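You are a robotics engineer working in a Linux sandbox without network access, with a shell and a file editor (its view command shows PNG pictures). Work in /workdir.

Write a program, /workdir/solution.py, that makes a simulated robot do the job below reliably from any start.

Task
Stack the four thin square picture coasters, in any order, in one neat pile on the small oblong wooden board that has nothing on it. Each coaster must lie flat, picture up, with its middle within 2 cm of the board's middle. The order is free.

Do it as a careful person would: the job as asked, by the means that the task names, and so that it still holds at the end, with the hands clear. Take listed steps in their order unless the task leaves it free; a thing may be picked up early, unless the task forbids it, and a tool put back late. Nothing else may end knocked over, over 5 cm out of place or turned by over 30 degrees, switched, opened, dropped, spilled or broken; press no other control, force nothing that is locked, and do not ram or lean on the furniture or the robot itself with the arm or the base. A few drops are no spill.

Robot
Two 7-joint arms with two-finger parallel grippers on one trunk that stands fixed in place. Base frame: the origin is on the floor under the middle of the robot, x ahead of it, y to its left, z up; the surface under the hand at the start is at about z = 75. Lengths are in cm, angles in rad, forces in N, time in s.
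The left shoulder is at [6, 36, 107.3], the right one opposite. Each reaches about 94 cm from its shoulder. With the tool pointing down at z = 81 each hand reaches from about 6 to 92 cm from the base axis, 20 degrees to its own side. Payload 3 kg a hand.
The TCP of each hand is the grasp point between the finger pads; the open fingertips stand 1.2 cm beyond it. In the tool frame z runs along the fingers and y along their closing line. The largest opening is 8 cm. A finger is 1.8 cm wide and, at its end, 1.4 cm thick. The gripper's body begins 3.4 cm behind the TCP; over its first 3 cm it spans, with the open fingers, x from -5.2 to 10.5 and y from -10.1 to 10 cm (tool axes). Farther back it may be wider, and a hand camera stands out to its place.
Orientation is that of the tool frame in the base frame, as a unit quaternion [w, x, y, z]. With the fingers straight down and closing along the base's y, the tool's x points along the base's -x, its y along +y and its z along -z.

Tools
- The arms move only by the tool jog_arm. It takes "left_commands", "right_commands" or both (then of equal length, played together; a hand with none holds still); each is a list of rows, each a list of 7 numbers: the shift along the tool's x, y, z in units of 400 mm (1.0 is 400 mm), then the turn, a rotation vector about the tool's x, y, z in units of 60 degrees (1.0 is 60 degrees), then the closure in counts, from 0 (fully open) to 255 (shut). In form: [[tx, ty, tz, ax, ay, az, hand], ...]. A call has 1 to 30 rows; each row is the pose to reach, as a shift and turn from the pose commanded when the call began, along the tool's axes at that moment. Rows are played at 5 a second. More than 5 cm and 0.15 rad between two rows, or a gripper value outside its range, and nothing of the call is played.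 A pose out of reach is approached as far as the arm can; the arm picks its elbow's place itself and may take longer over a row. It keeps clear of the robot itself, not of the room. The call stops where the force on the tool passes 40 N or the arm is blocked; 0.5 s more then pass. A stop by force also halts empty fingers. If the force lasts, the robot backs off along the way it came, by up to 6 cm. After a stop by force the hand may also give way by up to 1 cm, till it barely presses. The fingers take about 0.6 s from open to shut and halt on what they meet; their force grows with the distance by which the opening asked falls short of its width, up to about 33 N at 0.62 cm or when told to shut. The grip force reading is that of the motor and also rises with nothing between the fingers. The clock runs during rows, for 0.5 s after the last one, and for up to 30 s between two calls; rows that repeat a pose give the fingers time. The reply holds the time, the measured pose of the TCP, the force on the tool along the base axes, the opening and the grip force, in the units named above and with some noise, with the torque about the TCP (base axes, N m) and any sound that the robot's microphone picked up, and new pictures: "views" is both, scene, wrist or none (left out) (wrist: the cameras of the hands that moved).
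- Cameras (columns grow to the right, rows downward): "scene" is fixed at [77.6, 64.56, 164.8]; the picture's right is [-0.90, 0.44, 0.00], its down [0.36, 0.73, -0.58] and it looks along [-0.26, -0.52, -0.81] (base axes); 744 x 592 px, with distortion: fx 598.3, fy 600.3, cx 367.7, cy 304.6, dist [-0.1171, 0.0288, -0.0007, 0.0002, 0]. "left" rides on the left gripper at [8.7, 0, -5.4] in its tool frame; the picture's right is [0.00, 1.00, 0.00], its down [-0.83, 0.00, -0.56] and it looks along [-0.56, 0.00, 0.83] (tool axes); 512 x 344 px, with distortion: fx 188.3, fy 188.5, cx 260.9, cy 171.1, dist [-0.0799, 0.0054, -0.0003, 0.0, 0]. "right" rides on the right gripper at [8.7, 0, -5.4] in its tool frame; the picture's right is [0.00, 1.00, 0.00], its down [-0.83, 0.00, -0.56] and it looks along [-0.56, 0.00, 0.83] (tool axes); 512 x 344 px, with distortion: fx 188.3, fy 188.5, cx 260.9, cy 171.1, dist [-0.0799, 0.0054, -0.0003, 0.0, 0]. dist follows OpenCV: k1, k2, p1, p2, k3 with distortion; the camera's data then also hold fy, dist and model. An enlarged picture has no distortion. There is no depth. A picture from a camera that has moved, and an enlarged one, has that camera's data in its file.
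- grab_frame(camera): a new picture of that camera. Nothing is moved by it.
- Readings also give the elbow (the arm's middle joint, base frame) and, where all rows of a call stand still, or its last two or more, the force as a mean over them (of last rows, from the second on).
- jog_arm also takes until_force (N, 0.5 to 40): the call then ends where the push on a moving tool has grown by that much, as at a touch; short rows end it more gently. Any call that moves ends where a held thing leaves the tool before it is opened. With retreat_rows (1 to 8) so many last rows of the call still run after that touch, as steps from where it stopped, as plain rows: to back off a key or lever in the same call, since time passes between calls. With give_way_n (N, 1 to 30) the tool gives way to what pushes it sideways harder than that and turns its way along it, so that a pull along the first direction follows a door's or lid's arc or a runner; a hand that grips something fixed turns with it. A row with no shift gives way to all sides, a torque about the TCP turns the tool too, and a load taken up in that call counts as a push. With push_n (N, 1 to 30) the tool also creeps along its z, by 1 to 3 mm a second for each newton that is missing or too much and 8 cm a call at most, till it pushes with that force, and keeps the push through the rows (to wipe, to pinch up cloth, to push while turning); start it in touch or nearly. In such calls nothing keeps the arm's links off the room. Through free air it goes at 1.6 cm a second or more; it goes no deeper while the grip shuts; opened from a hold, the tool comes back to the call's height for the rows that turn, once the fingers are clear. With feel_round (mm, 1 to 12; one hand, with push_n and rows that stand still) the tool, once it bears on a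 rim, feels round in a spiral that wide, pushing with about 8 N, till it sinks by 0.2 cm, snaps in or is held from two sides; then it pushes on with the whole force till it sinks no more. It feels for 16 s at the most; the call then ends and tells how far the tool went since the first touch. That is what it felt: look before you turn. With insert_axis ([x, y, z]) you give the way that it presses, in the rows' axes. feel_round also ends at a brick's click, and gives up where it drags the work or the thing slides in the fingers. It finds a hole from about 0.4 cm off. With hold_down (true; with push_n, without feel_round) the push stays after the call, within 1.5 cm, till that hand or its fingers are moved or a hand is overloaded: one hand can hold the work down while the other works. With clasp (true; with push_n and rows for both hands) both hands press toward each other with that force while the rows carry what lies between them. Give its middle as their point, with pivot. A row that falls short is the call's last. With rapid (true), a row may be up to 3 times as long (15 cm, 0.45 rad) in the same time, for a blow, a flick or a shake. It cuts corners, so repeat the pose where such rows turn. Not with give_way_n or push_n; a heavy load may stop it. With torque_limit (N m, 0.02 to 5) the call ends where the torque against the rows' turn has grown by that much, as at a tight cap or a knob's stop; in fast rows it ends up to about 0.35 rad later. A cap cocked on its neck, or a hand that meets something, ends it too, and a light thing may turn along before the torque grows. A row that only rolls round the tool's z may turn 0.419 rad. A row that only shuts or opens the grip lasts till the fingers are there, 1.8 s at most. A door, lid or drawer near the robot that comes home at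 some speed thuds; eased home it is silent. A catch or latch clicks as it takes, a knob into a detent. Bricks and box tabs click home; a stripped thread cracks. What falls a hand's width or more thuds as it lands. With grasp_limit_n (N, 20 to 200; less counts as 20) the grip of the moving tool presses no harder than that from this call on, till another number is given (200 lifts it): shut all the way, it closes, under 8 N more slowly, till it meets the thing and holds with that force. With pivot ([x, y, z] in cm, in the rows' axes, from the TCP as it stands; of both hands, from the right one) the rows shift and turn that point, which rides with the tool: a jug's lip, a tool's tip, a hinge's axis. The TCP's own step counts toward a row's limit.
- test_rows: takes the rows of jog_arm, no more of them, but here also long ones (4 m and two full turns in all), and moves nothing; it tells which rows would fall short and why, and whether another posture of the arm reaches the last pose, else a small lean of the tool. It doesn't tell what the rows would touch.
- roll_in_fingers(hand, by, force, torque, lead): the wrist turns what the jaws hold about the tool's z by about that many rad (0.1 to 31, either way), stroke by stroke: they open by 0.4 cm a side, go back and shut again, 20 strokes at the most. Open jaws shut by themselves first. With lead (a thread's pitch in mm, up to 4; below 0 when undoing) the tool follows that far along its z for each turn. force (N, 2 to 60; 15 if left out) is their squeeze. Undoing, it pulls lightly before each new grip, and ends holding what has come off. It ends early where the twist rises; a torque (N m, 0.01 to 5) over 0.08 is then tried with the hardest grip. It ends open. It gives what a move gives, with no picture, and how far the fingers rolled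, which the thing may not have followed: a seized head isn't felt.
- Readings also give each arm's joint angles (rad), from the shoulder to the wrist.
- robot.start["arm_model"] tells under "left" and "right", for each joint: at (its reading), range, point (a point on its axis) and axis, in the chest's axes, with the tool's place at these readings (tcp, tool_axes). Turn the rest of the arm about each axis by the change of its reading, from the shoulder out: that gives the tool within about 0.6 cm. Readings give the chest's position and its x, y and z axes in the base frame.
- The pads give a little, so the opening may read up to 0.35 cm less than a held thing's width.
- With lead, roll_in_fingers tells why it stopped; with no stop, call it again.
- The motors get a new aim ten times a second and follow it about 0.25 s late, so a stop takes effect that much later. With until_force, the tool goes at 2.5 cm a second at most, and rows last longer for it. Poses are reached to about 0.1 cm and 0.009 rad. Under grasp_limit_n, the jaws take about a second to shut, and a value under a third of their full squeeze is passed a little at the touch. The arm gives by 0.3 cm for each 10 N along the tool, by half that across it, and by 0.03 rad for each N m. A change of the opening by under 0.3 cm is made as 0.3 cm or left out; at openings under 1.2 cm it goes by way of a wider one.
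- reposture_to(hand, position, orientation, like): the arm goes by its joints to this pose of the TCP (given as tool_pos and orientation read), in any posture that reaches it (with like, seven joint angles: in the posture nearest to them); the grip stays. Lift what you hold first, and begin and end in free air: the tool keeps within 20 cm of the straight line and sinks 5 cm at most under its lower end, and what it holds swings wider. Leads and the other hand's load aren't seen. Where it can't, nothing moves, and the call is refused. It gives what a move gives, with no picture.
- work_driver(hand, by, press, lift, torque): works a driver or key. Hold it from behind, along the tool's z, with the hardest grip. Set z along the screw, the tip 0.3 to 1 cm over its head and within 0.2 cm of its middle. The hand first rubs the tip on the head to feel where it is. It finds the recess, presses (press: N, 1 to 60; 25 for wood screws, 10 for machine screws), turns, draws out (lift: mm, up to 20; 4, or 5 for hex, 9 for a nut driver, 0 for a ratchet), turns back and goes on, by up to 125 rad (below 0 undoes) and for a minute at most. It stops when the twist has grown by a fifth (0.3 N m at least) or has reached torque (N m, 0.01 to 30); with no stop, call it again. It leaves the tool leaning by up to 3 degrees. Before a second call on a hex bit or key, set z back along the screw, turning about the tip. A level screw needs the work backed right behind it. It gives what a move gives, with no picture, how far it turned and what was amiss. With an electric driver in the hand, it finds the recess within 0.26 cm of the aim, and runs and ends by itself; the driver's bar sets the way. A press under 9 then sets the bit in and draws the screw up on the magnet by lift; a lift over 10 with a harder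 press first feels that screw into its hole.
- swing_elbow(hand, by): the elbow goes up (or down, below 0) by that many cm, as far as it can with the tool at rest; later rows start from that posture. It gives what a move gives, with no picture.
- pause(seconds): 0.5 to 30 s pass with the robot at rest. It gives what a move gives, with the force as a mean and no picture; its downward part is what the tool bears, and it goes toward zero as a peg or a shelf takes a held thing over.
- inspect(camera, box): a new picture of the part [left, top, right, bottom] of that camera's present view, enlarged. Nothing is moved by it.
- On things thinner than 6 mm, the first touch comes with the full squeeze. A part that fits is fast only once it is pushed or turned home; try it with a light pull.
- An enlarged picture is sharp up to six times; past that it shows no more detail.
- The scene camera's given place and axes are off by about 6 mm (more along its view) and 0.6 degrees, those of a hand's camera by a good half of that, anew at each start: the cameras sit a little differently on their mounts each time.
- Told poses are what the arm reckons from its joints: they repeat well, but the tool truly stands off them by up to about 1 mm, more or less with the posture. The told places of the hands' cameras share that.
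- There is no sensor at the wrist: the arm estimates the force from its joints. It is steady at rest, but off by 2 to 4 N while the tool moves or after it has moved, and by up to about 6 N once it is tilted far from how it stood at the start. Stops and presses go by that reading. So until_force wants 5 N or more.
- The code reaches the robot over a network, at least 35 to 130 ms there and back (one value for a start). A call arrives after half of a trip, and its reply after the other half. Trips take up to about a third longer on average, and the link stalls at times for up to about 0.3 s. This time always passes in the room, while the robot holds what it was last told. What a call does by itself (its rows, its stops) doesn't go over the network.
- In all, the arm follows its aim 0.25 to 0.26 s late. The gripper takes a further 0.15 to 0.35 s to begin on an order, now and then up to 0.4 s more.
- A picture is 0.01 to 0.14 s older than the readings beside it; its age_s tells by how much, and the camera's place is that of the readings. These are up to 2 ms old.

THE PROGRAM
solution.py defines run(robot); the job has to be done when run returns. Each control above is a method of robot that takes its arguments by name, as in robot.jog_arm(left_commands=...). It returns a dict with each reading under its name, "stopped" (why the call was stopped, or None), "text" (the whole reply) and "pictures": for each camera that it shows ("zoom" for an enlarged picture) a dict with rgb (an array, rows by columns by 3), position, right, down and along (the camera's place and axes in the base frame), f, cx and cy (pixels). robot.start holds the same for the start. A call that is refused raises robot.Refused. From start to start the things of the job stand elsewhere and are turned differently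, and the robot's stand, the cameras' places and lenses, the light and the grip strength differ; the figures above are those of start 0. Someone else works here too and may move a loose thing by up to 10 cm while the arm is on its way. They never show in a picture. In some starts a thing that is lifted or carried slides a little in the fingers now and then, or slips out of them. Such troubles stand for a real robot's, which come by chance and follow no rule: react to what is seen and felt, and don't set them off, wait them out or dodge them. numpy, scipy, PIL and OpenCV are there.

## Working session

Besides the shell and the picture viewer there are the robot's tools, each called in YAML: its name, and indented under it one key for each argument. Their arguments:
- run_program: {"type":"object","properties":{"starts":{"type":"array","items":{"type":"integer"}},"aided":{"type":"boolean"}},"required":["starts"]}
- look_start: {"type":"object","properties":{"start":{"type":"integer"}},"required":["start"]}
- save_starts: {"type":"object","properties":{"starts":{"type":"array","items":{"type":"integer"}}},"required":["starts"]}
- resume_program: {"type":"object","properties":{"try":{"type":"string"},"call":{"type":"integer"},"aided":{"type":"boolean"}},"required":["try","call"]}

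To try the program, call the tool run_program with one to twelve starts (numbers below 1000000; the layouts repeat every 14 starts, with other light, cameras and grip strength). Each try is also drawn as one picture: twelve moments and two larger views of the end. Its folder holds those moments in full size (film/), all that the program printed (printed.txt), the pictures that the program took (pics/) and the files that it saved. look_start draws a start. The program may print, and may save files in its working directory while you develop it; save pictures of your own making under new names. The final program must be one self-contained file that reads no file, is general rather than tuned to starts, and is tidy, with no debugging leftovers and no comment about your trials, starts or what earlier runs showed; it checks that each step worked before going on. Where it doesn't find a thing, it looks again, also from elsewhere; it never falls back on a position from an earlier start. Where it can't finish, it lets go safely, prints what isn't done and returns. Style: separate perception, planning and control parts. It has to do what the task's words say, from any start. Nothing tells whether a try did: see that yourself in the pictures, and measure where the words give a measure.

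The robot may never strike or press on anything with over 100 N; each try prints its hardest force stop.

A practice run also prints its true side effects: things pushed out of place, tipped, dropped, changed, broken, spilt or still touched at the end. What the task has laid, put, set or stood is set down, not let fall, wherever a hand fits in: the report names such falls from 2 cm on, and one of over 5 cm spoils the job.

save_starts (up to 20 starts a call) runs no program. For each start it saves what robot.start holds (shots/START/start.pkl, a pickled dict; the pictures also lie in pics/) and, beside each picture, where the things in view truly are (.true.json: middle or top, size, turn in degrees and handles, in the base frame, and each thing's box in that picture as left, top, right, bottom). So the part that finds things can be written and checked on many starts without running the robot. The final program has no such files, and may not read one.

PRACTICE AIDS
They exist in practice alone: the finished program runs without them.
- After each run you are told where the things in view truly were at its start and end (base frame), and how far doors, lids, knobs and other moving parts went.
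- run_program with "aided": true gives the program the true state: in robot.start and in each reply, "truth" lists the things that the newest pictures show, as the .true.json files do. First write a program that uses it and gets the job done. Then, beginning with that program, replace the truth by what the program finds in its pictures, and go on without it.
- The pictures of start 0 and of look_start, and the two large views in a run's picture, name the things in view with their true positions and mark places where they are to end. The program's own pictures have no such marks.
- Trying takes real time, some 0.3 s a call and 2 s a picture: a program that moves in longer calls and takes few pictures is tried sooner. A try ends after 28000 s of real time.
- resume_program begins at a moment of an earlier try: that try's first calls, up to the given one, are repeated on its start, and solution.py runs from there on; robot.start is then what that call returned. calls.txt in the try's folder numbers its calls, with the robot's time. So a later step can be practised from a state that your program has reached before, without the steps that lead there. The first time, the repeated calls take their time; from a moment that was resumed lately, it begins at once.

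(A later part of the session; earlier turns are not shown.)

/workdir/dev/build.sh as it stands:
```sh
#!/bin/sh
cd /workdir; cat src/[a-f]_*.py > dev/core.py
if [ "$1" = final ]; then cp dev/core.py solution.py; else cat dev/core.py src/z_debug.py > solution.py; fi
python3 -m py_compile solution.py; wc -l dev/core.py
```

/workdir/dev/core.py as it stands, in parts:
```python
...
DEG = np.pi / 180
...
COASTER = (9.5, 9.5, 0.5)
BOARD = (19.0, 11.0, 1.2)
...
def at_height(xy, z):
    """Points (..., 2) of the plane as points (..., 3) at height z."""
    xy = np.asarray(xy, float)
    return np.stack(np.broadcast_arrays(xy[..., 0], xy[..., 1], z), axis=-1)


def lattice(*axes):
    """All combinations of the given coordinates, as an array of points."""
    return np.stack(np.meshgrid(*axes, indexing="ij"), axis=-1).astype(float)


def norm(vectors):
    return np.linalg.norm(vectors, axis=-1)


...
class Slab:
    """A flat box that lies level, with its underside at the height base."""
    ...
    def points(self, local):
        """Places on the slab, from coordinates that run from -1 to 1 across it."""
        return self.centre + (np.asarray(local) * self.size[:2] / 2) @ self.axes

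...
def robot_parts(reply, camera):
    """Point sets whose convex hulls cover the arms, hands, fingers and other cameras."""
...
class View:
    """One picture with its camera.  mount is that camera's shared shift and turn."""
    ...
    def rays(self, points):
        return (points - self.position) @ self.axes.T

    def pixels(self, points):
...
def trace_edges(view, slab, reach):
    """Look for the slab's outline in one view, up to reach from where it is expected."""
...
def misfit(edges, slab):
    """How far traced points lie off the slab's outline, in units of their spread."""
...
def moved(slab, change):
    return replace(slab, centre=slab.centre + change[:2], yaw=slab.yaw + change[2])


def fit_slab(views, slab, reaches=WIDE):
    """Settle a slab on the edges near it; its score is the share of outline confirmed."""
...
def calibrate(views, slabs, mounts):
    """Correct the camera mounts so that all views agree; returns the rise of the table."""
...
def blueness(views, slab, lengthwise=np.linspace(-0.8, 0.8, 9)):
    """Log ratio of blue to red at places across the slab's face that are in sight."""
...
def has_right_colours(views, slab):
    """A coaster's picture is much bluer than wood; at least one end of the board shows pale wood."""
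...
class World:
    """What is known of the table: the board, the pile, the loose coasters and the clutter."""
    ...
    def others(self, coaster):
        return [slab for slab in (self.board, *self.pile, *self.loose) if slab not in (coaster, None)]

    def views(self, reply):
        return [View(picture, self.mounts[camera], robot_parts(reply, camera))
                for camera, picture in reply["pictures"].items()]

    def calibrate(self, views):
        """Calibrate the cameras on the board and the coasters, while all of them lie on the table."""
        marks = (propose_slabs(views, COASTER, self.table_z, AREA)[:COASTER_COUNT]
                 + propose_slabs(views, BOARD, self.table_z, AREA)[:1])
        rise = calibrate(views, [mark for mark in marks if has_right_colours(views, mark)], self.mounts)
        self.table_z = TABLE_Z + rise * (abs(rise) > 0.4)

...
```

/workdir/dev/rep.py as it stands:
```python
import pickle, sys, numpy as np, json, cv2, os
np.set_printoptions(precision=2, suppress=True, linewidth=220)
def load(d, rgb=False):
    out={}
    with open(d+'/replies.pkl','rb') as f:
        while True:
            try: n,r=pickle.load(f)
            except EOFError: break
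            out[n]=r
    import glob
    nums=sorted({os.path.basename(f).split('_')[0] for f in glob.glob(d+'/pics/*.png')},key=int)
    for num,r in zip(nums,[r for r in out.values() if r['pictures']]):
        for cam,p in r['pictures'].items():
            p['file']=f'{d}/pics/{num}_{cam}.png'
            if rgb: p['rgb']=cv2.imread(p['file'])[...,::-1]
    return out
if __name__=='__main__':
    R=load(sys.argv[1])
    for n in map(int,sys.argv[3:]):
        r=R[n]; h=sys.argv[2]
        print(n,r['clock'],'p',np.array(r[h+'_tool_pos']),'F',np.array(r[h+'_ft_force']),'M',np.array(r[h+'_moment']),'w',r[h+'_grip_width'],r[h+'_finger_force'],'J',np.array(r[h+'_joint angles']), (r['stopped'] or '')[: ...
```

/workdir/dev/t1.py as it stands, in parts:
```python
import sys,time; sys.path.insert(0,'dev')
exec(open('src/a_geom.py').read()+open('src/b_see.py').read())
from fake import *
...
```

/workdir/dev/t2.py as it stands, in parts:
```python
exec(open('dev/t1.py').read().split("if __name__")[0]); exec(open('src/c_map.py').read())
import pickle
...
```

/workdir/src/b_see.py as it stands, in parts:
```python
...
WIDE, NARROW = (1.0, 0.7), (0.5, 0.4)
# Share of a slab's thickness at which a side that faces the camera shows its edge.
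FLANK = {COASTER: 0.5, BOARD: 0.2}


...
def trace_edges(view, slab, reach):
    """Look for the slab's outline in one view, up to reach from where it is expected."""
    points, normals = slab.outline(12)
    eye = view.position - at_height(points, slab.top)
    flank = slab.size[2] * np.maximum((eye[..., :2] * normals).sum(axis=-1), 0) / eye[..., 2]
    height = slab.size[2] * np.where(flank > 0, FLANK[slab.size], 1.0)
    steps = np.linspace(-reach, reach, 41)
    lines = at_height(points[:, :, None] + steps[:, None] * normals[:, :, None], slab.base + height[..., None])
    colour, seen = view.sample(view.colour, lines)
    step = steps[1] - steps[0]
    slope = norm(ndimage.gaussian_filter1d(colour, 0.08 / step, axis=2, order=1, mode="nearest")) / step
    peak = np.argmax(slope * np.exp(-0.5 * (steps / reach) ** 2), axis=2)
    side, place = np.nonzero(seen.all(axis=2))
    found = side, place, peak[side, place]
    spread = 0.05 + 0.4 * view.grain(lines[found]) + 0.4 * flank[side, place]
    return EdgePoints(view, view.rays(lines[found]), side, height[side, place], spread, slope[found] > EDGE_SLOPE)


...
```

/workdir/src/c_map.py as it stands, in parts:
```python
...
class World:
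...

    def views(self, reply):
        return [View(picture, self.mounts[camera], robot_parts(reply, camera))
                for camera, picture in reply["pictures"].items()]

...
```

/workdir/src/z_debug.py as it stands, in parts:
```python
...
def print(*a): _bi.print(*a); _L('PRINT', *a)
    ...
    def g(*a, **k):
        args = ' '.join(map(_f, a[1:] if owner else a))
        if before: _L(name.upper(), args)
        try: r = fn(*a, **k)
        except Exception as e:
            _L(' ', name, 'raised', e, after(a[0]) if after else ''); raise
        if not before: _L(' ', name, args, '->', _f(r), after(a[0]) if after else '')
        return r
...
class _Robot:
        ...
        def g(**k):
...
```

View /workdir/my/m.png

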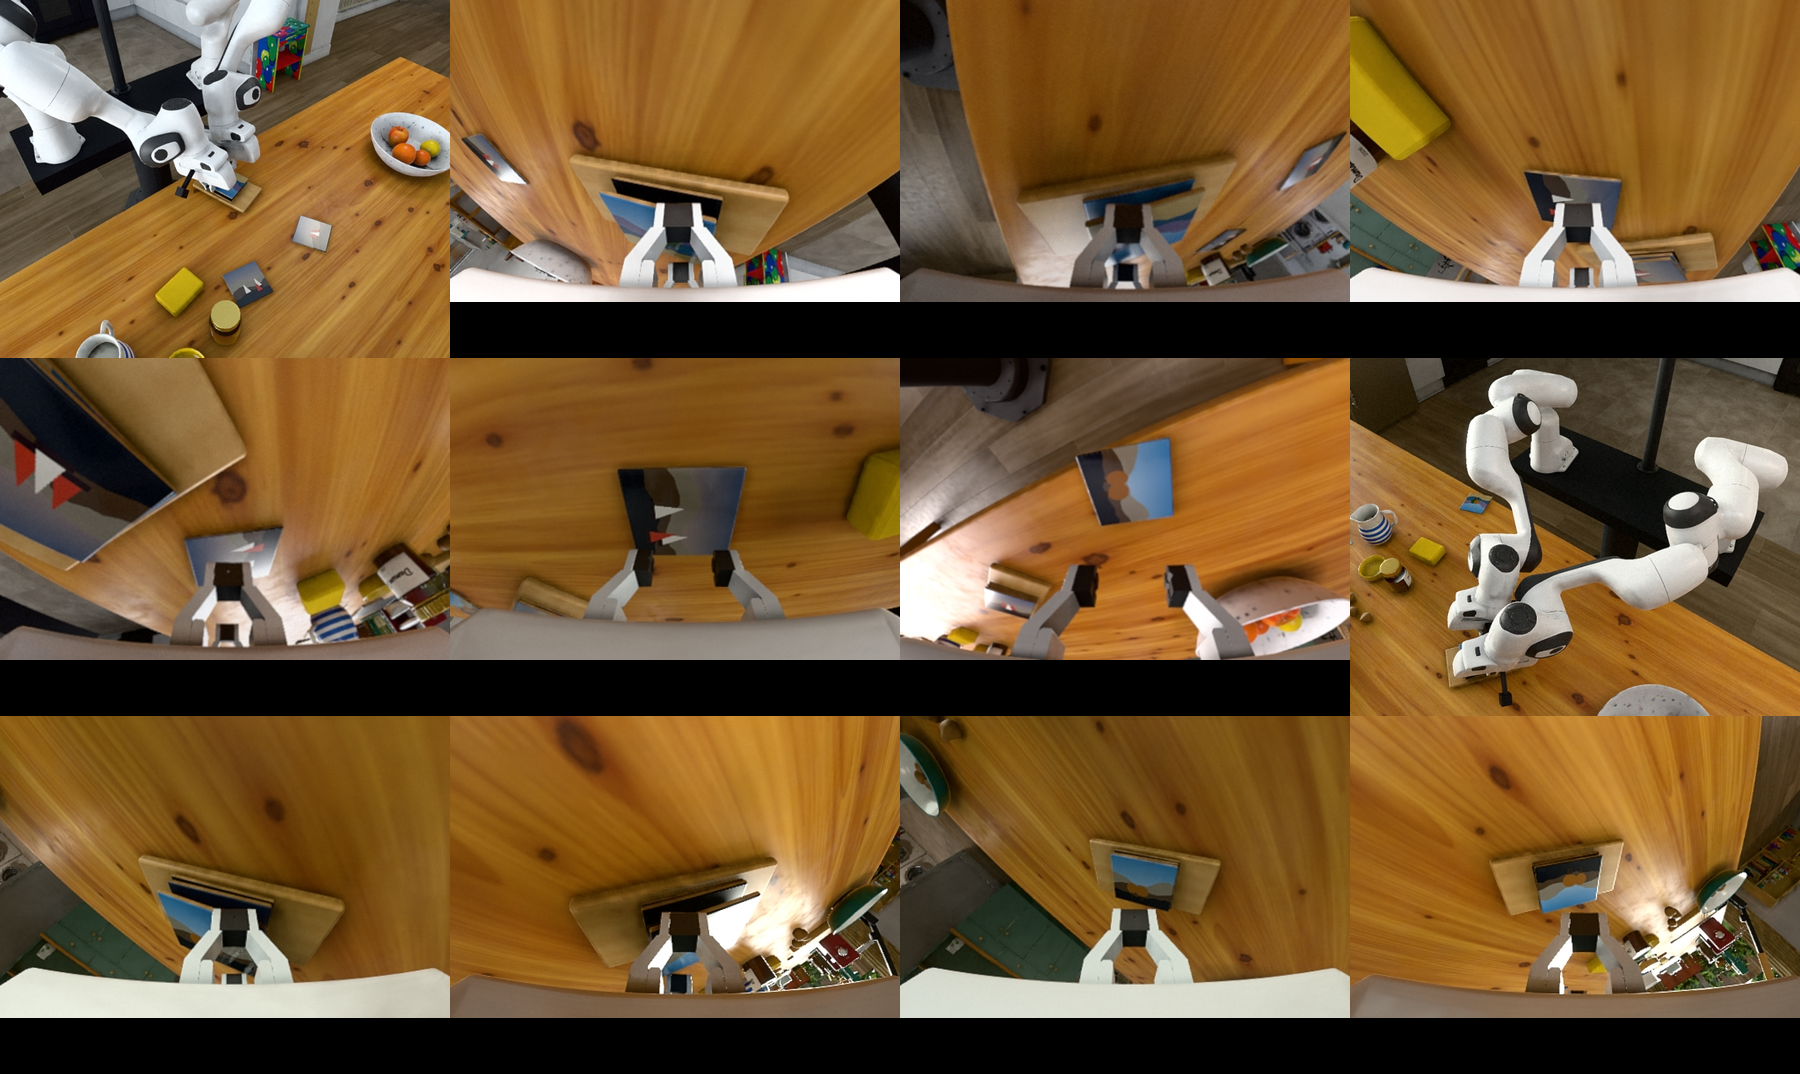

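```bash
cd /workdir && cat > dev/t9.py <<'E'
# scores and colours at the true places, in all pictures of aided runs
import sys,glob,re,os; sys.path.insert(0,'/workdir/dev')
from rep import *
from core import *
from multiprocessing import Pool
def things(r):
    t=r['truth']; t=t.get('things',t) if isinstance(t,dict) else t
    return [Slab(COASTER if x['name']=='coaster' else BOARD,np.array(x['centre'][:2]),x['yaw']*DEG,75.0 if x['centre'][2]<75.7 else round((x['centre'][2]-76.45)*2)/2+76.2) for x in t if x['name'] in('coaster','fruit board') and x['tilt']<2]
def world(d,R):
    f=d+'/mounts.pkl'; w=World()
    if os.path.exists(f): w.mounts=pickle.load(open(f,'rb'))
    else:
        w.calibrate(sum([w.views(R[n]) for n in [n for n in R if R[n]['pictures']][:4]],[])); pickle.dump(w.mounts,open(f,'wb'))
    return w
def one(d):
    R=load(d,True); w=world(d,R); log=open(d+'/log.txt').read(); out=[]; rng=np.random.default_rng(0)
    for m in re.finditer(r'\[ *(\d+) [ \d.]+\]   track_(board|coaster) (\d+) views (?:S\(\[(.*?)\])?',log):
        n=int(m[1]); r=R[n]
        if int(m[3])>3: continue
        T=things(r); V=w.views(r)
        if m[2]=='board': s=next((t for t in T if t.size==BOARD),None)
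        else:
            c=np.array(m[4].split(),float); s=min([t for t in T if t.size==COASTER],key=lambda t:norm(t.centre-c))
            if norm(s.centre-c)>1.5: continue
        if s is None: continue
        z=min(r['left_tool_pos'][2],r['right_tool_pos'][2])
        kind=m[2]+m[3]+('low' if z<83 else 'mid' if z<95 else 'rest')
        f=fit_slab(V,moved(s,rng.normal(size=3)*[.12,.12,.015]))
        b=blueness(V,f)
        wrong=[]
        for a in (0,1.57,3.14,4.71,.8,3.9):
            q=moved(s,np.array([*(4*np.array([np.cos(a),np.sin(a)])@s.axes),0])); g=fit_slab(V,q); wrong.append(g.score*(norm(g.centre-q.centre)<.8))
        out.append((kind,d[-11:],n,f.score,norm(f.centre-s.centre),abs(f.yaw-s.yaw)/DEG,np.percentile(b,70) if len(b) else 9,has_right_colours(V,f),max(wrong)))
    return out
if __name__=='__main__':
    with Pool(2) as p: O=sum(p.map(one,sorted(sum([glob.glob(a) for a in sys.argv[1:]],[]))),[])
    for k in sorted({o[0] for o in O}):
        A=np.array([o[3:] for o in O if o[0]==k],float)
        print(k,len(A),'score',np.percentile(A[:,0],[0,5,50]),'err',np.percentile(A[:,1],[50,95,100]),'yaw',np.percentile(A[:,2],[50,95,100]),'blue',np.percentile(A[:,3],[0,5,50]),'col',A[:,4].mean().round(2),'wrong',np.percentile(A[:,5],[50,95,100]))
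    for o in O:
        if (o[3]<.56 or o[4]>.55 or not o[7]) and 'rest' not in o[0]: print(*o[:3],np.array(o[3:],float))
E
time python3 dev/t9.py 'runs/01[45]_*'
```

```text
multiprocessing.pool.RemoteTraceback: 
"""
Traceback (most recent call last):
  File "/workdir/dev/t9.py", line 28, in one
    f=fit_slab(V,moved(s,rng.normal(size=3)*[.12,.12,.015]))
  File "/workdir/dev/core.py", line 301, in fit_slab
    agrees = np.concatenate([edges.sharp & (np.abs(misfit(edges, slab)) < 1.3) for edges in traces])
ValueError: need at least one array to concatenate
"""

The above exception was the direct cause of the following exception:

Traceback (most recent call last):
  File "/workdir/dev/t9.py", line 36, in <module>
    with Pool(2) as p: O=sum(p.map(one,sorted(sum([glob.glob(a) for a in sys.argv[1:]],[]))),[])
                             ~~~~~^^^^^^^^^^^^^^^^^^^^^^^^^^^^^^^^^^^^^^^^^^^^^^^^^^^^^^^^^^
ValueError: need at least one array to concatenate

real	0m58.579s
user	1m47.305s
sys	0m1.908s
```

```bash
cd /workdir && sed -i 's/n=int(m\[1\]); r=R\[n\]/n=max(j for j in R if j<=int(m[1]) and R[j]["pictures"]); r=R[n]/' dev/t9.py && export OMP_NUM_THREADS=1 && time python3 dev/t9.py 'runs/01[45]_*'
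```

```text
board2mid 64 score [0.48 0.55 0.79] err [0.13 0.26 0.39] yaw [0.27 0.67 0.76] blue [-0.32 -0.3  -0.11] col 1.0 wrong [0.52 0.66 0.77]
board3low 66 score [0.38 0.43 0.65] err [0.12 0.22 0.36] yaw [0.52 1.23 1.53] blue [-0.78 -0.57 -0.31] col 0.95 wrong [0.46 0.64 0.71]
board3rest 81 score [0.78 0.8  0.91] err [0.15 0.22 0.34] yaw [0.27 1.08 1.23] blue [-0.66 -0.53 -0.07] col 1.0 wrong [0.55 0.68 0.71]
coaster1low 69 score [0.51 0.67 0.94] err [0.13 0.23 0.26] yaw [0.34 0.96 1.1 ] blue [-0.03  0.04  0.37] col 1.0 wrong [0.56 0.77 0.87]
coaster1mid 125 score [0.64 0.76 0.92] err [0.14 0.26 0.33] yaw [0.3  0.94 1.67] blue [-0.04  0.04  0.39] col 1.0 wrong [0.48 0.67 0.76]
coaster2low 70 score [0.55 0.7  0.88] err [0.2  0.31 0.39] yaw [1.05 3.38 4.22] blue [-0.01  0.06  0.46] col 1.0 wrong [0.53 0.64 0.79]
coaster2mid 72 score [0.61 0.71 0.9 ] err [0.16 0.26 0.39] yaw [0.5  1.55 2.  ] blue [-0.06 -0.01  0.39] col 1.0 wrong [0.54 0.64 0.66]
board3low 014_start59 67 [0.69 0.2  0.35 0.19 0.   0.59]
board2mid 014_start60 104 [ 0.55  0.09  0.76 -0.04  1.    0.47]
board3low 015_start61 14 [ 0.53  0.21  0.62 -0.45  1.    0.43]
board3low 015_start61 26 [ 0.49  0.13  0.1  -0.32  1.    0.37]
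board3low 015_start61 43 [ 0.51  0.14  0.11 -0.29  1.    0.43]
board3low 015_start61 63 [ 0.48  0.11  0.56 -0.4   1.    0.41]
coaster2low 015_start61 82 [0.55 0.23 1.8  0.06 1.   0.44]
board3low 015_start63 18 [ 0.43  0.16  0.32 -0.06  1.    0.46]
board3low 015_start63 47 [ 0.44  0.13  0.48 -0.27  1.    0.42]
board3low 015_start63 66 [ 0.38  0.16  0.17 -0.32  1.    0.44]
board3low 015_start65 32 [ 0.68  0.22  0.65 -0.08  0.    0.48]
board3low 015_start65 58 [ 0.63  0.16  0.21 -0.09  0.    0.39]
coaster1low 015_start66 44 [0.51 0.03 1.1  0.06 1.   0.34]
board3low 015_start68 25 [ 0.54  0.07  0.72 -0.19  1.    0.44]
board2mid 015_start74 53 [ 0.53  0.26  0.08 -0.04  1.    0.5 ]
board2mid 015_start74 98 [ 0.55  0.15  0.19 -0.24  1.    0.36]
board3low 015_start78 21 [ 0.54  0.13  0.1  -0.24  1.    0.42]
board2mid 015_start78 23 [ 0.55  0.27  0.2  -0.15  1.    0.49]
board2mid 015_start78 41 [ 0.52  0.22  0.41 -0.22  1.    0.54]
board3low 015_start78 58 [ 0.42  0.3   0.94 -0.13  1.    0.44]
board2mid 015_start78 79 [ 0.48  0.24  0.16 -0.2   1.    0.48]
board3low 015_start78 96 [ 0.38  0.36  0.48 -0.45  1.    0.43]
real	1m13.086s
user	2m10.785s
sys	0m1.748s
```

```bash
cd /workdir && cat > dev/t10.py <<'E'
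# collect per-point fit data at true and wrong places
import sys; sys.path.insert(0,'/workdir/dev')
from t9 import *
def data(V,f):
    tr=[trace_edges(v,f,0.7) for v in V]
    return np.concatenate([np.c_[e.side,e.spread,e.sharp,misfit(e,f)*e.spread,np.full(len(e.side),i)] for i,e in enumerate(tr)])
def one(d):
    R=load(d,True); w=world(d,R); log=open(d+'/log.txt').read(); out=[]; rng=np.random.default_rng(0)
    for m in re.finditer(r'\[ *(\d+) [ \d.]+\]   track_(board|coaster) (\d+) views (?:S\(\[(.*?)\])?',log):
        n=max(j for j in R if j<=int(m[1]) and R[j]["pictures"]); r=R[n]
        if int(m[3])>3: continue
        T=things(r); V=w.views(r)
        if m[2]=='board': s=next((t for t in T if t.size==BOARD),None)
        else:
            c=np.array(m[4].split(),float); s=min([t for t in T if t.size==COASTER],key=lambda t:norm(t.centre-c))
            if norm(s.centre-c)>1.5: continue
        if s is None: continue
        z=min(r['left_tool_pos'][2],r['right_tool_pos'][2])
        kind=m[2]+m[3]+('low' if z<83 else 'mid' if z<95 else 'rest')
        f=fit_slab(V,moved(s,rng.normal(size=3)*[.12,.12,.015])); out.append((kind,1,d,n,data(V,f)))
        for a in np.arange(8)*np.pi/4:
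            q=moved(s,np.array([*(rng.uniform(3,9)*np.array([np.cos(a),np.sin(a)])@s.axes),0])); g=fit_slab(V,q)
            if norm(g.centre-s.centre)>1: out.append((kind,0,d,n,data(V,g)))
    return out
if __name__=='__main__':
    with Pool(2) as p: O=sum(p.map(one,sorted(sum([glob.glob(a) for a in sys.argv[1:]],[]))),[])
    pickle.dump(O,open('dev/fits.pkl','wb'))
E
cat > dev/t11.py <<'E'
import pickle,numpy as np
np.set_printoptions(precision=2,suppress=True,linewidth=200)
O=pickle.load(open('dev/fits.pkl','rb'))
def score(D,extra,mix,prior=0,floor=0):
    side,spread,sharp,err,v=D.T
    ok=(sharp>0)&(np.abs(err)<1.3*spread+extra); w=1/(spread+floor)
    tot=ok@w/(w.sum()+10)
    sides=[(ok[side==k]@w[side==k]+prior*tot)/(w[side==k].sum()+prior) for k in range(4)]
    return (1-mix)*tot+mix*min(sides)
for P in((0,0,10),(.12,0,10),(.12,.3,10),(.12,.5,10),(.2,.5,10),(.12,.5,10,.15),(.2,.5,5,.15)):
    print(P)
    for k in sorted({o[0] for o in O}):
        t=np.array([score(o[4],*P) for o in O if o[0]==k and o[1]]); f=np.array([score(o[4],*P) for o in O if o[0]==k and not o[1]])
        print('  ',k,np.percentile(t,[0,5,50]),np.percentile(f,[50,95,99,100]),'wrong above least true %.3f'%(f>t.min()).mean())
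E
export OMP_NUM_THREADS=1; python3 dev/t10.py 'runs/01[45]_*' && python3 dev/t11.py
```

```text
(0, 0, 10)
   board2mid [0.48 0.54 0.79] [0.28 0.53 0.65 0.75] wrong above least true 0.117
   board3low [0.43 0.52 0.65] [0.25 0.49 0.59 0.73] wrong above least true 0.097
   board3rest [0.77 0.8  0.91] [0.25 0.53 0.6  0.69] wrong above least true 0.000
   coaster1low [0.55 0.69 0.94] [0.26 0.58 0.73 0.87] wrong above least true 0.062
   coaster1mid [0.57 0.74 0.92] [0.26 0.49 0.59 0.74] wrong above least true 0.016
   coaster2low [0.56 0.67 0.88] [0.25 0.52 0.6  0.71] wrong above least true 0.029
   coaster2mid [0.63 0.71 0.89] [0.24 0.5  0.6  0.7 ] wrong above least true 0.005
(0.12, 0, 10)
   board2mid [0.66 0.74 0.93] [0.37 0.64 0.74 0.81] wrong above least true 0.041
   board3low [0.57 0.58 0.82] [0.35 0.59 0.69 0.78] wrong above least true 0.072
   board3rest [0.79 0.82 0.94] [0.3  0.58 0.63 0.76] wrong above least true 0.000
   coaster1low [0.73 0.82 0.97] [0.37 0.64 0.77 0.9 ] wrong above least true 0.016
   coaster1mid [0.75 0.94 0.98] [0.35 0.58 0.71 0.87] wrong above least true 0.004
   coaster2low [0.76 0.83 0.96] [0.36 0.63 0.7  0.87] wrong above least true 0.004
   coaster2mid [0.81 0.9  0.98] [0.33 0.6  0.68 0.75] wrong above least true 0.000
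(0.12, 0.3, 10)
   board2mid [0.63 0.66 0.88] [0.3  0.53 0.62 0.69] wrong above least true 0.010
   board3low [0.41 0.46 0.79] [0.29 0.51 0.6  0.66] wrong above least true 0.203
   board3rest [0.68 0.76 0.92] [0.24 0.46 0.53 0.64] wrong above least true 0.000
   coaster1low [0.54 0.71 0.98] [0.3  0.58 0.73 0.9 ] wrong above least true 0.085
   coaster1mid [0.59 0.91 0.98] [0.28 0.51 0.67 0.87] wrong above least true 0.024
   coaster2low [0.72 0.77 0.97] [0.3  0.56 0.67 0.81] wrong above least true 0.007
   coaster2mid [0.75 0.87 0.98] [0.27 0.49 0.56 0.63] wrong above least true 0.000
(0.12, 0.5, 10)
   board2mid [0.57 0.61 0.85] [0.25 0.46 0.57 0.65] wrong above least true 0.008
   board3low [0.3  0.36 0.76] [0.25 0.46 0.56 0.62] wrong above least true 0.377
   board3rest [0.61 0.72 0.91] [0.19 0.39 0.47 0.61] wrong above least true 0.000
   coaster1low [0.4  0.64 0.98] [0.25 0.54 0.7  0.9 ] wrong above least true 0.168
   coaster1mid [0.48 0.89 0.99] [0.23 0.48 0.65 0.87] wrong above least true 0.053
   coaster2low [0.65 0.71 0.98] [0.25 0.51 0.65 0.82] wrong above least true 0.011
   coaster2mid [0.71 0.85 0.99] [0.23 0.43 0.5  0.56] wrong above least true 0.000
(0.2, 0.5, 10)
   board2mid [0.57 0.64 0.91] [0.28 0.51 0.6  0.69] wrong above least true 0.018
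   board3low [0.3  0.48 0.83] [0.3  0.53 0.61 0.89] wrong above least true 0.513
   board3rest [0.65 0.74 0.91] [0.21 0.42 0.5  0.68] wrong above least true 0.002
   coaster1low [0.81 0.96 0.98] [0.3  0.6  0.75 0.9 ] wrong above least true 0.007
   coaster1mid [0.89 0.97 0.99] [0.26 0.54 0.66 0.89] wrong above least true 0.000
   coaster2low [0.71 0.85 0.98] [0.29 0.59 0.74 0.85] wrong above least true 0.016
   coaster2mid [0.88 0.93 0.99] [0.27 0.49 0.57 0.64] wrong above least true 0.000
(0.12, 0.5, 10, 0.15)
   board2mid [0.62 0.63 0.86] [0.26 0.47 0.58 0.68] wrong above least true 0.002
   board3low [0.33 0.43 0.77] [0.27 0.48 0.55 0.68] wrong above least true 0.356
   board3rest [0.62 0.74 0.89] [0.19 0.4  0.46 0.6 ] wrong above least true 0.000
   coaster1low [0.45 0.66 0.95] [0.27 0.52 0.64 0.79] wrong above least true 0.118
   coaster1mid [0.5  0.88 0.97] [0.23 0.47 0.61 0.75] wrong above least true 0.032
   coaster2low [0.69 0.74 0.95] [0.26 0.51 0.66 0.8 ] wrong above least true 0.009
   coaster2mid [0.7  0.85 0.97] [0.24 0.43 0.51 0.56] wrong above least true 0.000
(0.2, 0.5, 5, 0.15)
   board2mid [0.61 0.66 0.92] [0.27 0.51 0.6  0.69] wrong above least true 0.010
   board3low [0.31 0.52 0.84] [0.31 0.52 0.6  0.88] wrong above least true 0.485
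   board3rest [0.66 0.75 0.9 ] [0.2  0.41 0.49 0.67] wrong above least true 0.002
   coaster1low [0.79 0.91 0.96] [0.29 0.58 0.7  0.79] wrong above least true 0.000
   coaster1mid [0.87 0.92 0.97] [0.26 0.53 0.62 0.86] wrong above least true 0.000
   coaster2low [0.71 0.84 0.95] [0.29 0.57 0.7  0.83] wrong above least true 0.009
   coaster2mid [0.88 0.92 0.97] [0.26 0.47 0.56 0.66] wrong above least true 0.000
```

```bash
cd /workdir && cat > dev/ed.py <<'E'
def sub(p,a,b):
    s=open(p).read(); assert s.count(a)==1,(p,a,s.count(a)); open(p,'w').write(s.replace(a,b))
def between(p,a,b,new):
    s=open(p).read(); assert s.count(a)==1,(p,a,s.count(a)); i=s.index(a); j=s.index(b,i) if b else len(s); open(p,'w').write(s[:i]+new+s[j:])
E
python3 - <<'E'
import sys; sys.path.insert(0,'dev')
from ed import *
sub('src/c_map.py','''    def views(self, reply):
        return [View(picture, self.mounts[camera], robot_parts(reply, camera))
''','''    def views(self, reply, *blinds):
        """The pictures of a reply; blinds are the corners of things that hide the view, besides the robot."""
        return [View(picture, self.mounts[camera], [*robot_parts(reply, camera), *blinds])
''')
sub('dev/t10.py','''        f=fit_slab(V,moved''','''        if kind=='board3low': V=w.views(r,at_height(replace(s,size=COASTER).points(lattice((-1.05,1.05),(-1.05,1.05))).reshape(-1,1,2),np.array([76.7,z-.5])).reshape(-1,3))
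        f=fit_slab(V,moved''')
sub('dev/t11.py','((0,0,10),(.12,0,10),(.12,.3,10),(.12,.5,10),(.2,.5,10),(.12,.5,10,.15),(.2,.5,5,.15))','((.17,0,10,.1),(.17,.3,7,.1),(.17,.5,7,.1))')
E
sh dev/build.sh; export OMP_NUM_THREADS=1; python3 dev/t10.py 'runs/01[45]_*' && python3 dev/t11.py
```

```text
1237 dev/core.py
(0.17, 0, 10, 0.1)
   board2mid [0.66 0.8  0.93] [0.39 0.65 0.73 0.81] wrong above least true 0.039
   board3low [0.56 0.68 0.93] [0.37 0.64 0.72 0.73] wrong above least true 0.134
   board3rest [0.81 0.82 0.92] [0.31 0.57 0.64 0.73] wrong above least true 0.000
   coaster1low [0.79 0.91 0.95] [0.4  0.64 0.77 0.82] wrong above least true 0.007
   coaster1mid [0.9  0.94 0.96] [0.37 0.59 0.67 0.84] wrong above least true 0.000
   coaster2low [0.8  0.87 0.93] [0.39 0.65 0.74 0.89] wrong above least true 0.004
   coaster2mid [0.9  0.92 0.96] [0.36 0.61 0.69 0.74] wrong above least true 0.000
(0.17, 0.3, 7, 0.1)
   board2mid [0.64 0.71 0.89] [0.32 0.56 0.64 0.71] wrong above least true 0.014
   board3low [0.42 0.57 0.92] [0.3  0.55 0.62 0.72] wrong above least true 0.222
   board3rest [0.72 0.78 0.91] [0.25 0.47 0.54 0.67] wrong above least true 0.000
   coaster1low [0.65 0.88 0.96] [0.33 0.58 0.72 0.82] wrong above least true 0.024
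   coaster1mid [0.9  0.94 0.97] [0.3  0.54 0.65 0.84] wrong above least true 0.000
   coaster2low [0.77 0.8  0.95] [0.33 0.59 0.72 0.84] wrong above least true 0.004
   coaster2mid [0.88 0.9  0.97] [0.3  0.51 0.59 0.65] wrong above least true 0.000
(0.17, 0.5, 7, 0.1)
   board2mid [0.61 0.65 0.88] [0.27 0.49 0.59 0.68] wrong above least true 0.006
   board3low [0.31 0.46 0.92] [0.26 0.49 0.6  0.72] wrong above least true 0.343
   board3rest [0.66 0.74 0.9 ] [0.2  0.41 0.49 0.65] wrong above least true 0.000
   coaster1low [0.56 0.87 0.97] [0.28 0.55 0.7  0.82] wrong above least true 0.045
   coaster1mid [0.88 0.94 0.98] [0.25 0.51 0.63 0.84] wrong above least true 0.000
   coaster2low [0.72 0.76 0.96] [0.28 0.55 0.71 0.84] wrong above least true 0.005
   coaster2mid [0.87 0.9  0.98] [0.25 0.47 0.54 0.62] wrong above least true 0.000
```

```bash
cd /workdir && cat > dev/t12.py <<'E'
import sys; sys.path.insert(0,'/workdir/dev')
import io,contextlib
with contextlib.redirect_stdout(io.StringIO()): from t11 import O,score
from t9 import *
W=sorted([(score(o[4],.17,.3,7,.1),o[0],o[2],o[3]) for o in O if o[1] and 'rest' not in o[0]])[:9]
print(W)
ims=[]
for _,k,d,n in [W[0],W[1],W[3],W[4]]:
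    R=load(d,True); w=world(d,R); r=R[n]; s=next(t for t in things(r) if t.size==BOARD)
    z=r['left_tool_pos'][2]
    V=w.views(r,*[at_height(replace(s,size=COASTER).points(lattice((-1.05,1.05),(-1.05,1.05))).reshape(-1,1,2),np.array([76.7,z-.5])).reshape(-1,3)][:k=='board3low'])
    f=fit_slab(V,s)
    for c,v in zip(r['pictures'],V):
        if c=='scene': continue
        e=trace_edges(v,f,.7); px=v.pixels(e.rays@v.axes+v.position); ok=e.sharp&(np.abs(misfit(e,f))*e.spread<1.3*e.spread+.17)
        im=cv2.resize(v.rgb.astype(np.uint8),None,fx=2,fy=2)
        for p,o,sh in zip(px,ok,e.sharp): cv2.circle(im,tuple((2*p+.5).astype(int).tolist()),3,(0,255,0) if o else (255,0,0) if sh else (0,0,255),-1)
        ims.append(im[240:640,100:924])
cv2.imwrite('my/m.png',np.vstack([np.hstack(ims[i:i+2]) for i in range(0,len(ims),2)])[...,::-1])
E
python3 dev/t12.py
```

```text
[(np.float64(0.4223045344177317), 'board3low', 'runs/015_start63', 29), (np.float64(0.45576729545408373), 'board3low', 'runs/015_start63', 66), (np.float64(0.4871592547101393), 'board3low', 'runs/015_start63', 18), (np.float64(0.5648802082406277), 'board3low', 'runs/015_start63', 47), (np.float64(0.5719854130233041), 'board3low', 'runs/015_start66', 34), (np.float64(0.6369381754072241), 'board2mid', 'runs/015_start67', 41), (np.float64(0.6477516502276761), 'coaster1low', 'runs/015_start67', 74), (np.float64(0.66482707585349), 'board3low', 'runs/014_start60', 65), (np.float64(0.6810800510004151), 'board2mid', 'runs/014_start60', 104)]
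```

View /workdir/my/m.png

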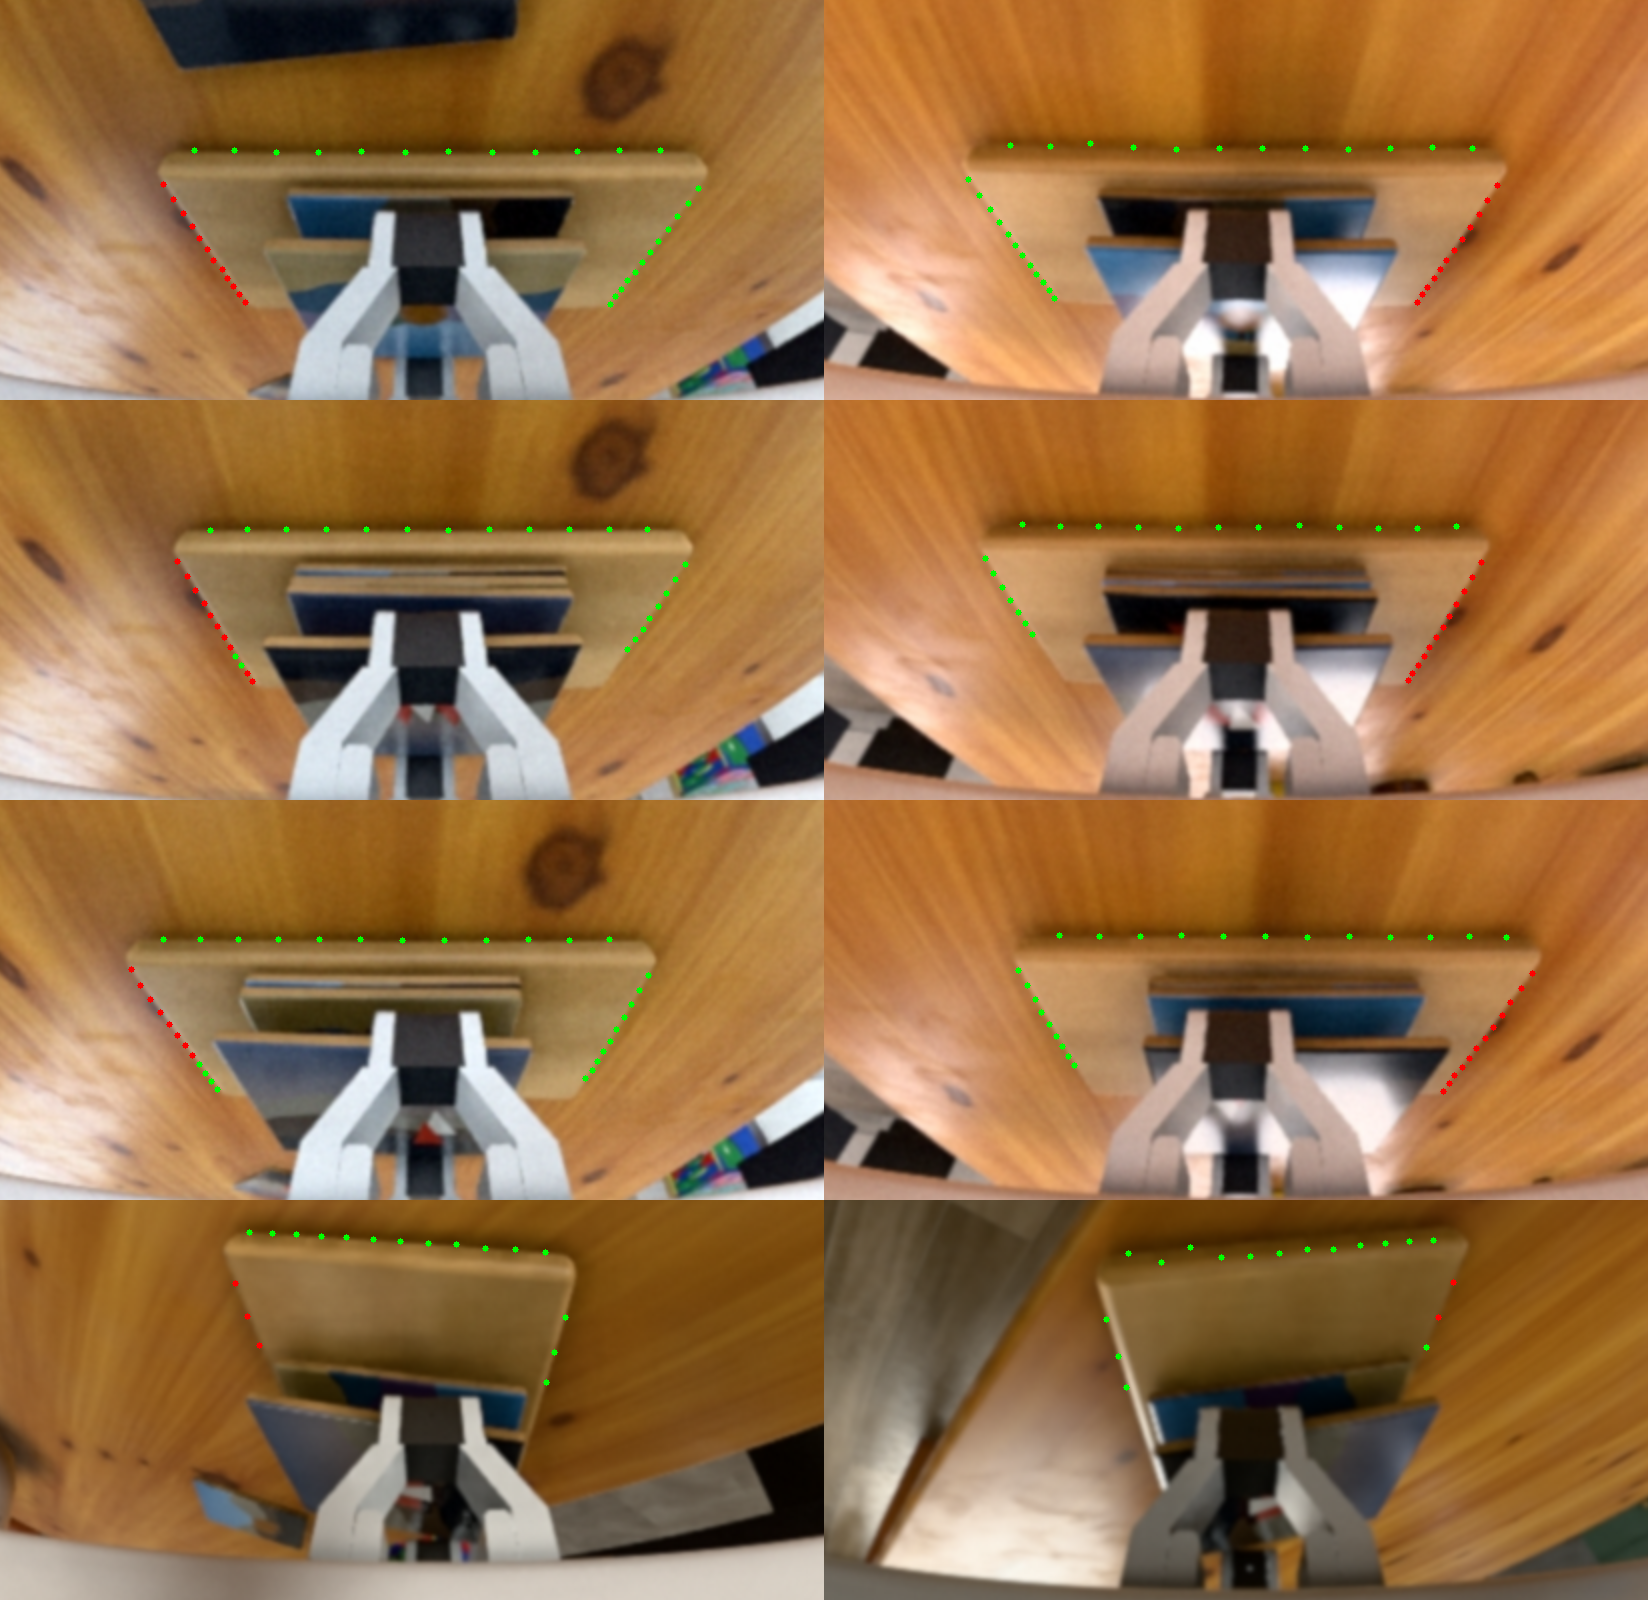

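```bash
cd /workdir && python3 - <<'E'
import sys; sys.path.insert(0,'dev')
from ed import *
sub('src/b_see.py','''# Share of a slab's thickness at which a side that faces the camera shows its edge.
FLANK = {COASTER: 0.5, BOARD: 0.2}
''','''# Shares of a slab's thickness at which its outline shows: on sides that face the camera, and on the others.
EDGE_LEVELS = {COASTER: (0.5, 0.9), BOARD: (0.2, 0.75)}
''')
sub('src/b_see.py','np.where(flank > 0, FLANK[slab.size], 1.0)','np.where(flank > 0, *EDGE_LEVELS[slab.size])')
sub('dev/t10.py','np.full(len(e.side),i)','e.height/f.size[2]')
open('dev/t11.py','a').write('''for k in sorted({o[0] for o in O}):
    D=np.concatenate([o[4] for o in O if o[0]==k and o[1]]); D=D[D[:,2]>0]
    print(k,'flank',np.percentile(D[D[:,4]<.6,3],[10,50,90]),'other',np.percentile(D[D[:,4]>.6,3],[10,50,90]))
''')
sub('dev/t11.py','((.17,0,10,.1),(.17,.3,7,.1),(.17,.5,7,.1))','((.12,.3,7,.1),(.17,.3,7,.1))')
E
sh dev/build.sh; export OMP_NUM_THREADS=1; python3 dev/t10.py 'runs/01[45]_*' && python3 dev/t11.py
```

```text
1237 dev/core.py
(0.12, 0.3, 7, 0.1)
   board2mid [0.39 0.6  0.81] [0.29 0.51 0.57 0.7 ] wrong above least true 0.225
   board3low [0.44 0.47 0.7 ] [0.28 0.5  0.63 0.67] wrong above least true 0.110
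   board3rest [0.69 0.72 0.89] [0.23 0.46 0.53 0.6 ] wrong above least true 0.000
   coaster1low [0.53 0.75 0.96] [0.3  0.57 0.67 0.81] wrong above least true 0.067
   coaster1mid [0.51 0.9  0.97] [0.28 0.51 0.63 0.75] wrong above least true 0.048
   coaster2low [0.75 0.77 0.95] [0.3  0.55 0.63 0.7 ] wrong above least true 0.000
   coaster2mid [0.79 0.86 0.97] [0.27 0.47 0.56 0.74] wrong above least true 0.000
(0.17, 0.3, 7, 0.1)
   board2mid [0.53 0.64 0.84] [0.31 0.53 0.6  0.7 ] wrong above least true 0.057
   board3low [0.45 0.48 0.78] [0.3  0.53 0.65 0.73] wrong above least true 0.133
   board3rest [0.71 0.74 0.9 ] [0.25 0.47 0.56 0.66] wrong above least true 0.000
   coaster1low [0.6  0.86 0.96] [0.33 0.6  0.71 0.81] wrong above least true 0.053
   coaster1mid [0.71 0.93 0.97] [0.3  0.54 0.64 0.84] wrong above least true 0.001
   coaster2low [0.78 0.81 0.95] [0.33 0.58 0.68 0.85] wrong above least true 0.002
   coaster2mid [0.88 0.9  0.97] [0.3  0.51 0.59 0.79] wrong above least true 0.000
board2mid flank [-0.28 -0.04  0.11] other [-0.04  0.07  0.28]
board3low flank [-0.35 -0.    0.14] other [-0.03  0.07  0.49]
board3rest flank [-0.38 -0.03  0.14] other [-0.04  0.07  0.31]
coaster1low flank [-0.07  0.    0.04] other [-0.07  0.    0.07]
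coaster1mid flank [-0.07  0.    0.07] other [-0.07  0.    0.1 ]
coaster2low flank [-0.21 -0.04  0.11] other [-0.11 -0.    0.07]
coaster2mid flank [-0.14 -0.03  0.1 ] other [-0.11  0.    0.11]
```

```bash
cd /workdir && python3 - <<'E'
import sys; sys.path.insert(0,'dev')
from ed import *
sub('src/b_see.py','''# Shares of a slab's thickness at which its outline shows: on sides that face the camera, and on the others.
EDGE_LEVELS = {COASTER: (0.5, 0.9), BOARD: (0.2, 0.75)}
''','''# Share of a slab's thickness at which a side that faces the camera shows its edge.
FLANK = {COASTER: 0.5, BOARD: 0.25}
''')
between('src/b_see.py','    flank = slab.size[2] * np.maximum','    steps = np.linspace(-reach','''    slant = (eye[..., :2] * normals).sum(axis=-1) / eye[..., 2]
    height = slab.size[2] * np.where(slant > 0, FLANK[slab.size], 1.0)
    parallax = np.abs(slant) * np.where(slant > 0, 0.4 * slab.size[2], 0.15)
''')
sub('src/b_see.py','0.4 * flank[side, place]','parallax[side, place]')
sub('dev/t11.py','((.12,.3,7,.1),(.17,.3,7,.1))','((.1,.3,7,.05),(.15,.3,7,.05))')
E
sh dev/build.sh; export OMP_NUM_THREADS=1; python3 dev/t10.py 'runs/01[45]_*' && python3 dev/t11.py
```

```text
1238 dev/core.py
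(0.1, 0.3, 7, 0.05)
   board2mid [0.64 0.82 0.95] [0.34 0.59 0.67 0.74] wrong above least true 0.020
   board3low [0.74 0.81 0.96] [0.35 0.61 0.7  0.8 ] wrong above least true 0.006
   board3rest [0.78 0.8  0.94] [0.25 0.48 0.55 0.68] wrong above least true 0.000
   coaster1low [0.94 0.94 0.96] [0.36 0.6  0.69 0.83] wrong above least true 0.000
   coaster1mid [0.88 0.94 0.97] [0.3  0.53 0.63 0.77] wrong above least true 0.000
   coaster2low [0.76 0.89 0.95] [0.34 0.59 0.7  0.76] wrong above least true 0.000
   coaster2mid [0.85 0.92 0.97] [0.3  0.51 0.62 0.7 ] wrong above least true 0.000
(0.15, 0.3, 7, 0.05)
   board2mid [0.66 0.83 0.97] [0.36 0.61 0.7  0.79] wrong above least true 0.025
   board3low [0.76 0.82 0.96] [0.37 0.63 0.71 0.8 ] wrong above least true 0.004
   board3rest [0.78 0.8  0.94] [0.26 0.49 0.59 0.71] wrong above least true 0.000
   coaster1low [0.94 0.94 0.96] [0.38 0.62 0.74 0.83] wrong above least true 0.000
   coaster1mid [0.91 0.95 0.97] [0.33 0.57 0.65 0.85] wrong above least true 0.000
   coaster2low [0.85 0.94 0.95] [0.36 0.62 0.73 0.76] wrong above least true 0.000
   coaster2mid [0.9  0.95 0.97] [0.33 0.54 0.64 0.74] wrong above least true 0.000
board2mid flank [-0.25 -0.02  0.11] other [-0.22 -0.04  0.07]
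board3low flank [-0.35 -0.    0.11] other [-0.28 -0.07  0.07]
board3rest flank [-0.38 -0.03  0.11] other [-0.18 -0.    0.14]
coaster1low flank [-0.04 -0.    0.03] other [-0.11 -0.    0.07]
coaster1mid flank [-0.04  0.    0.04] other [-0.11  0.    0.1 ]
coaster2low flank [-0.18 -0.04  0.11] other [-0.14 -0.03  0.07]
coaster2mid flank [-0.14 -0.03  0.1 ] other [-0.14 -0.    0.11]
```

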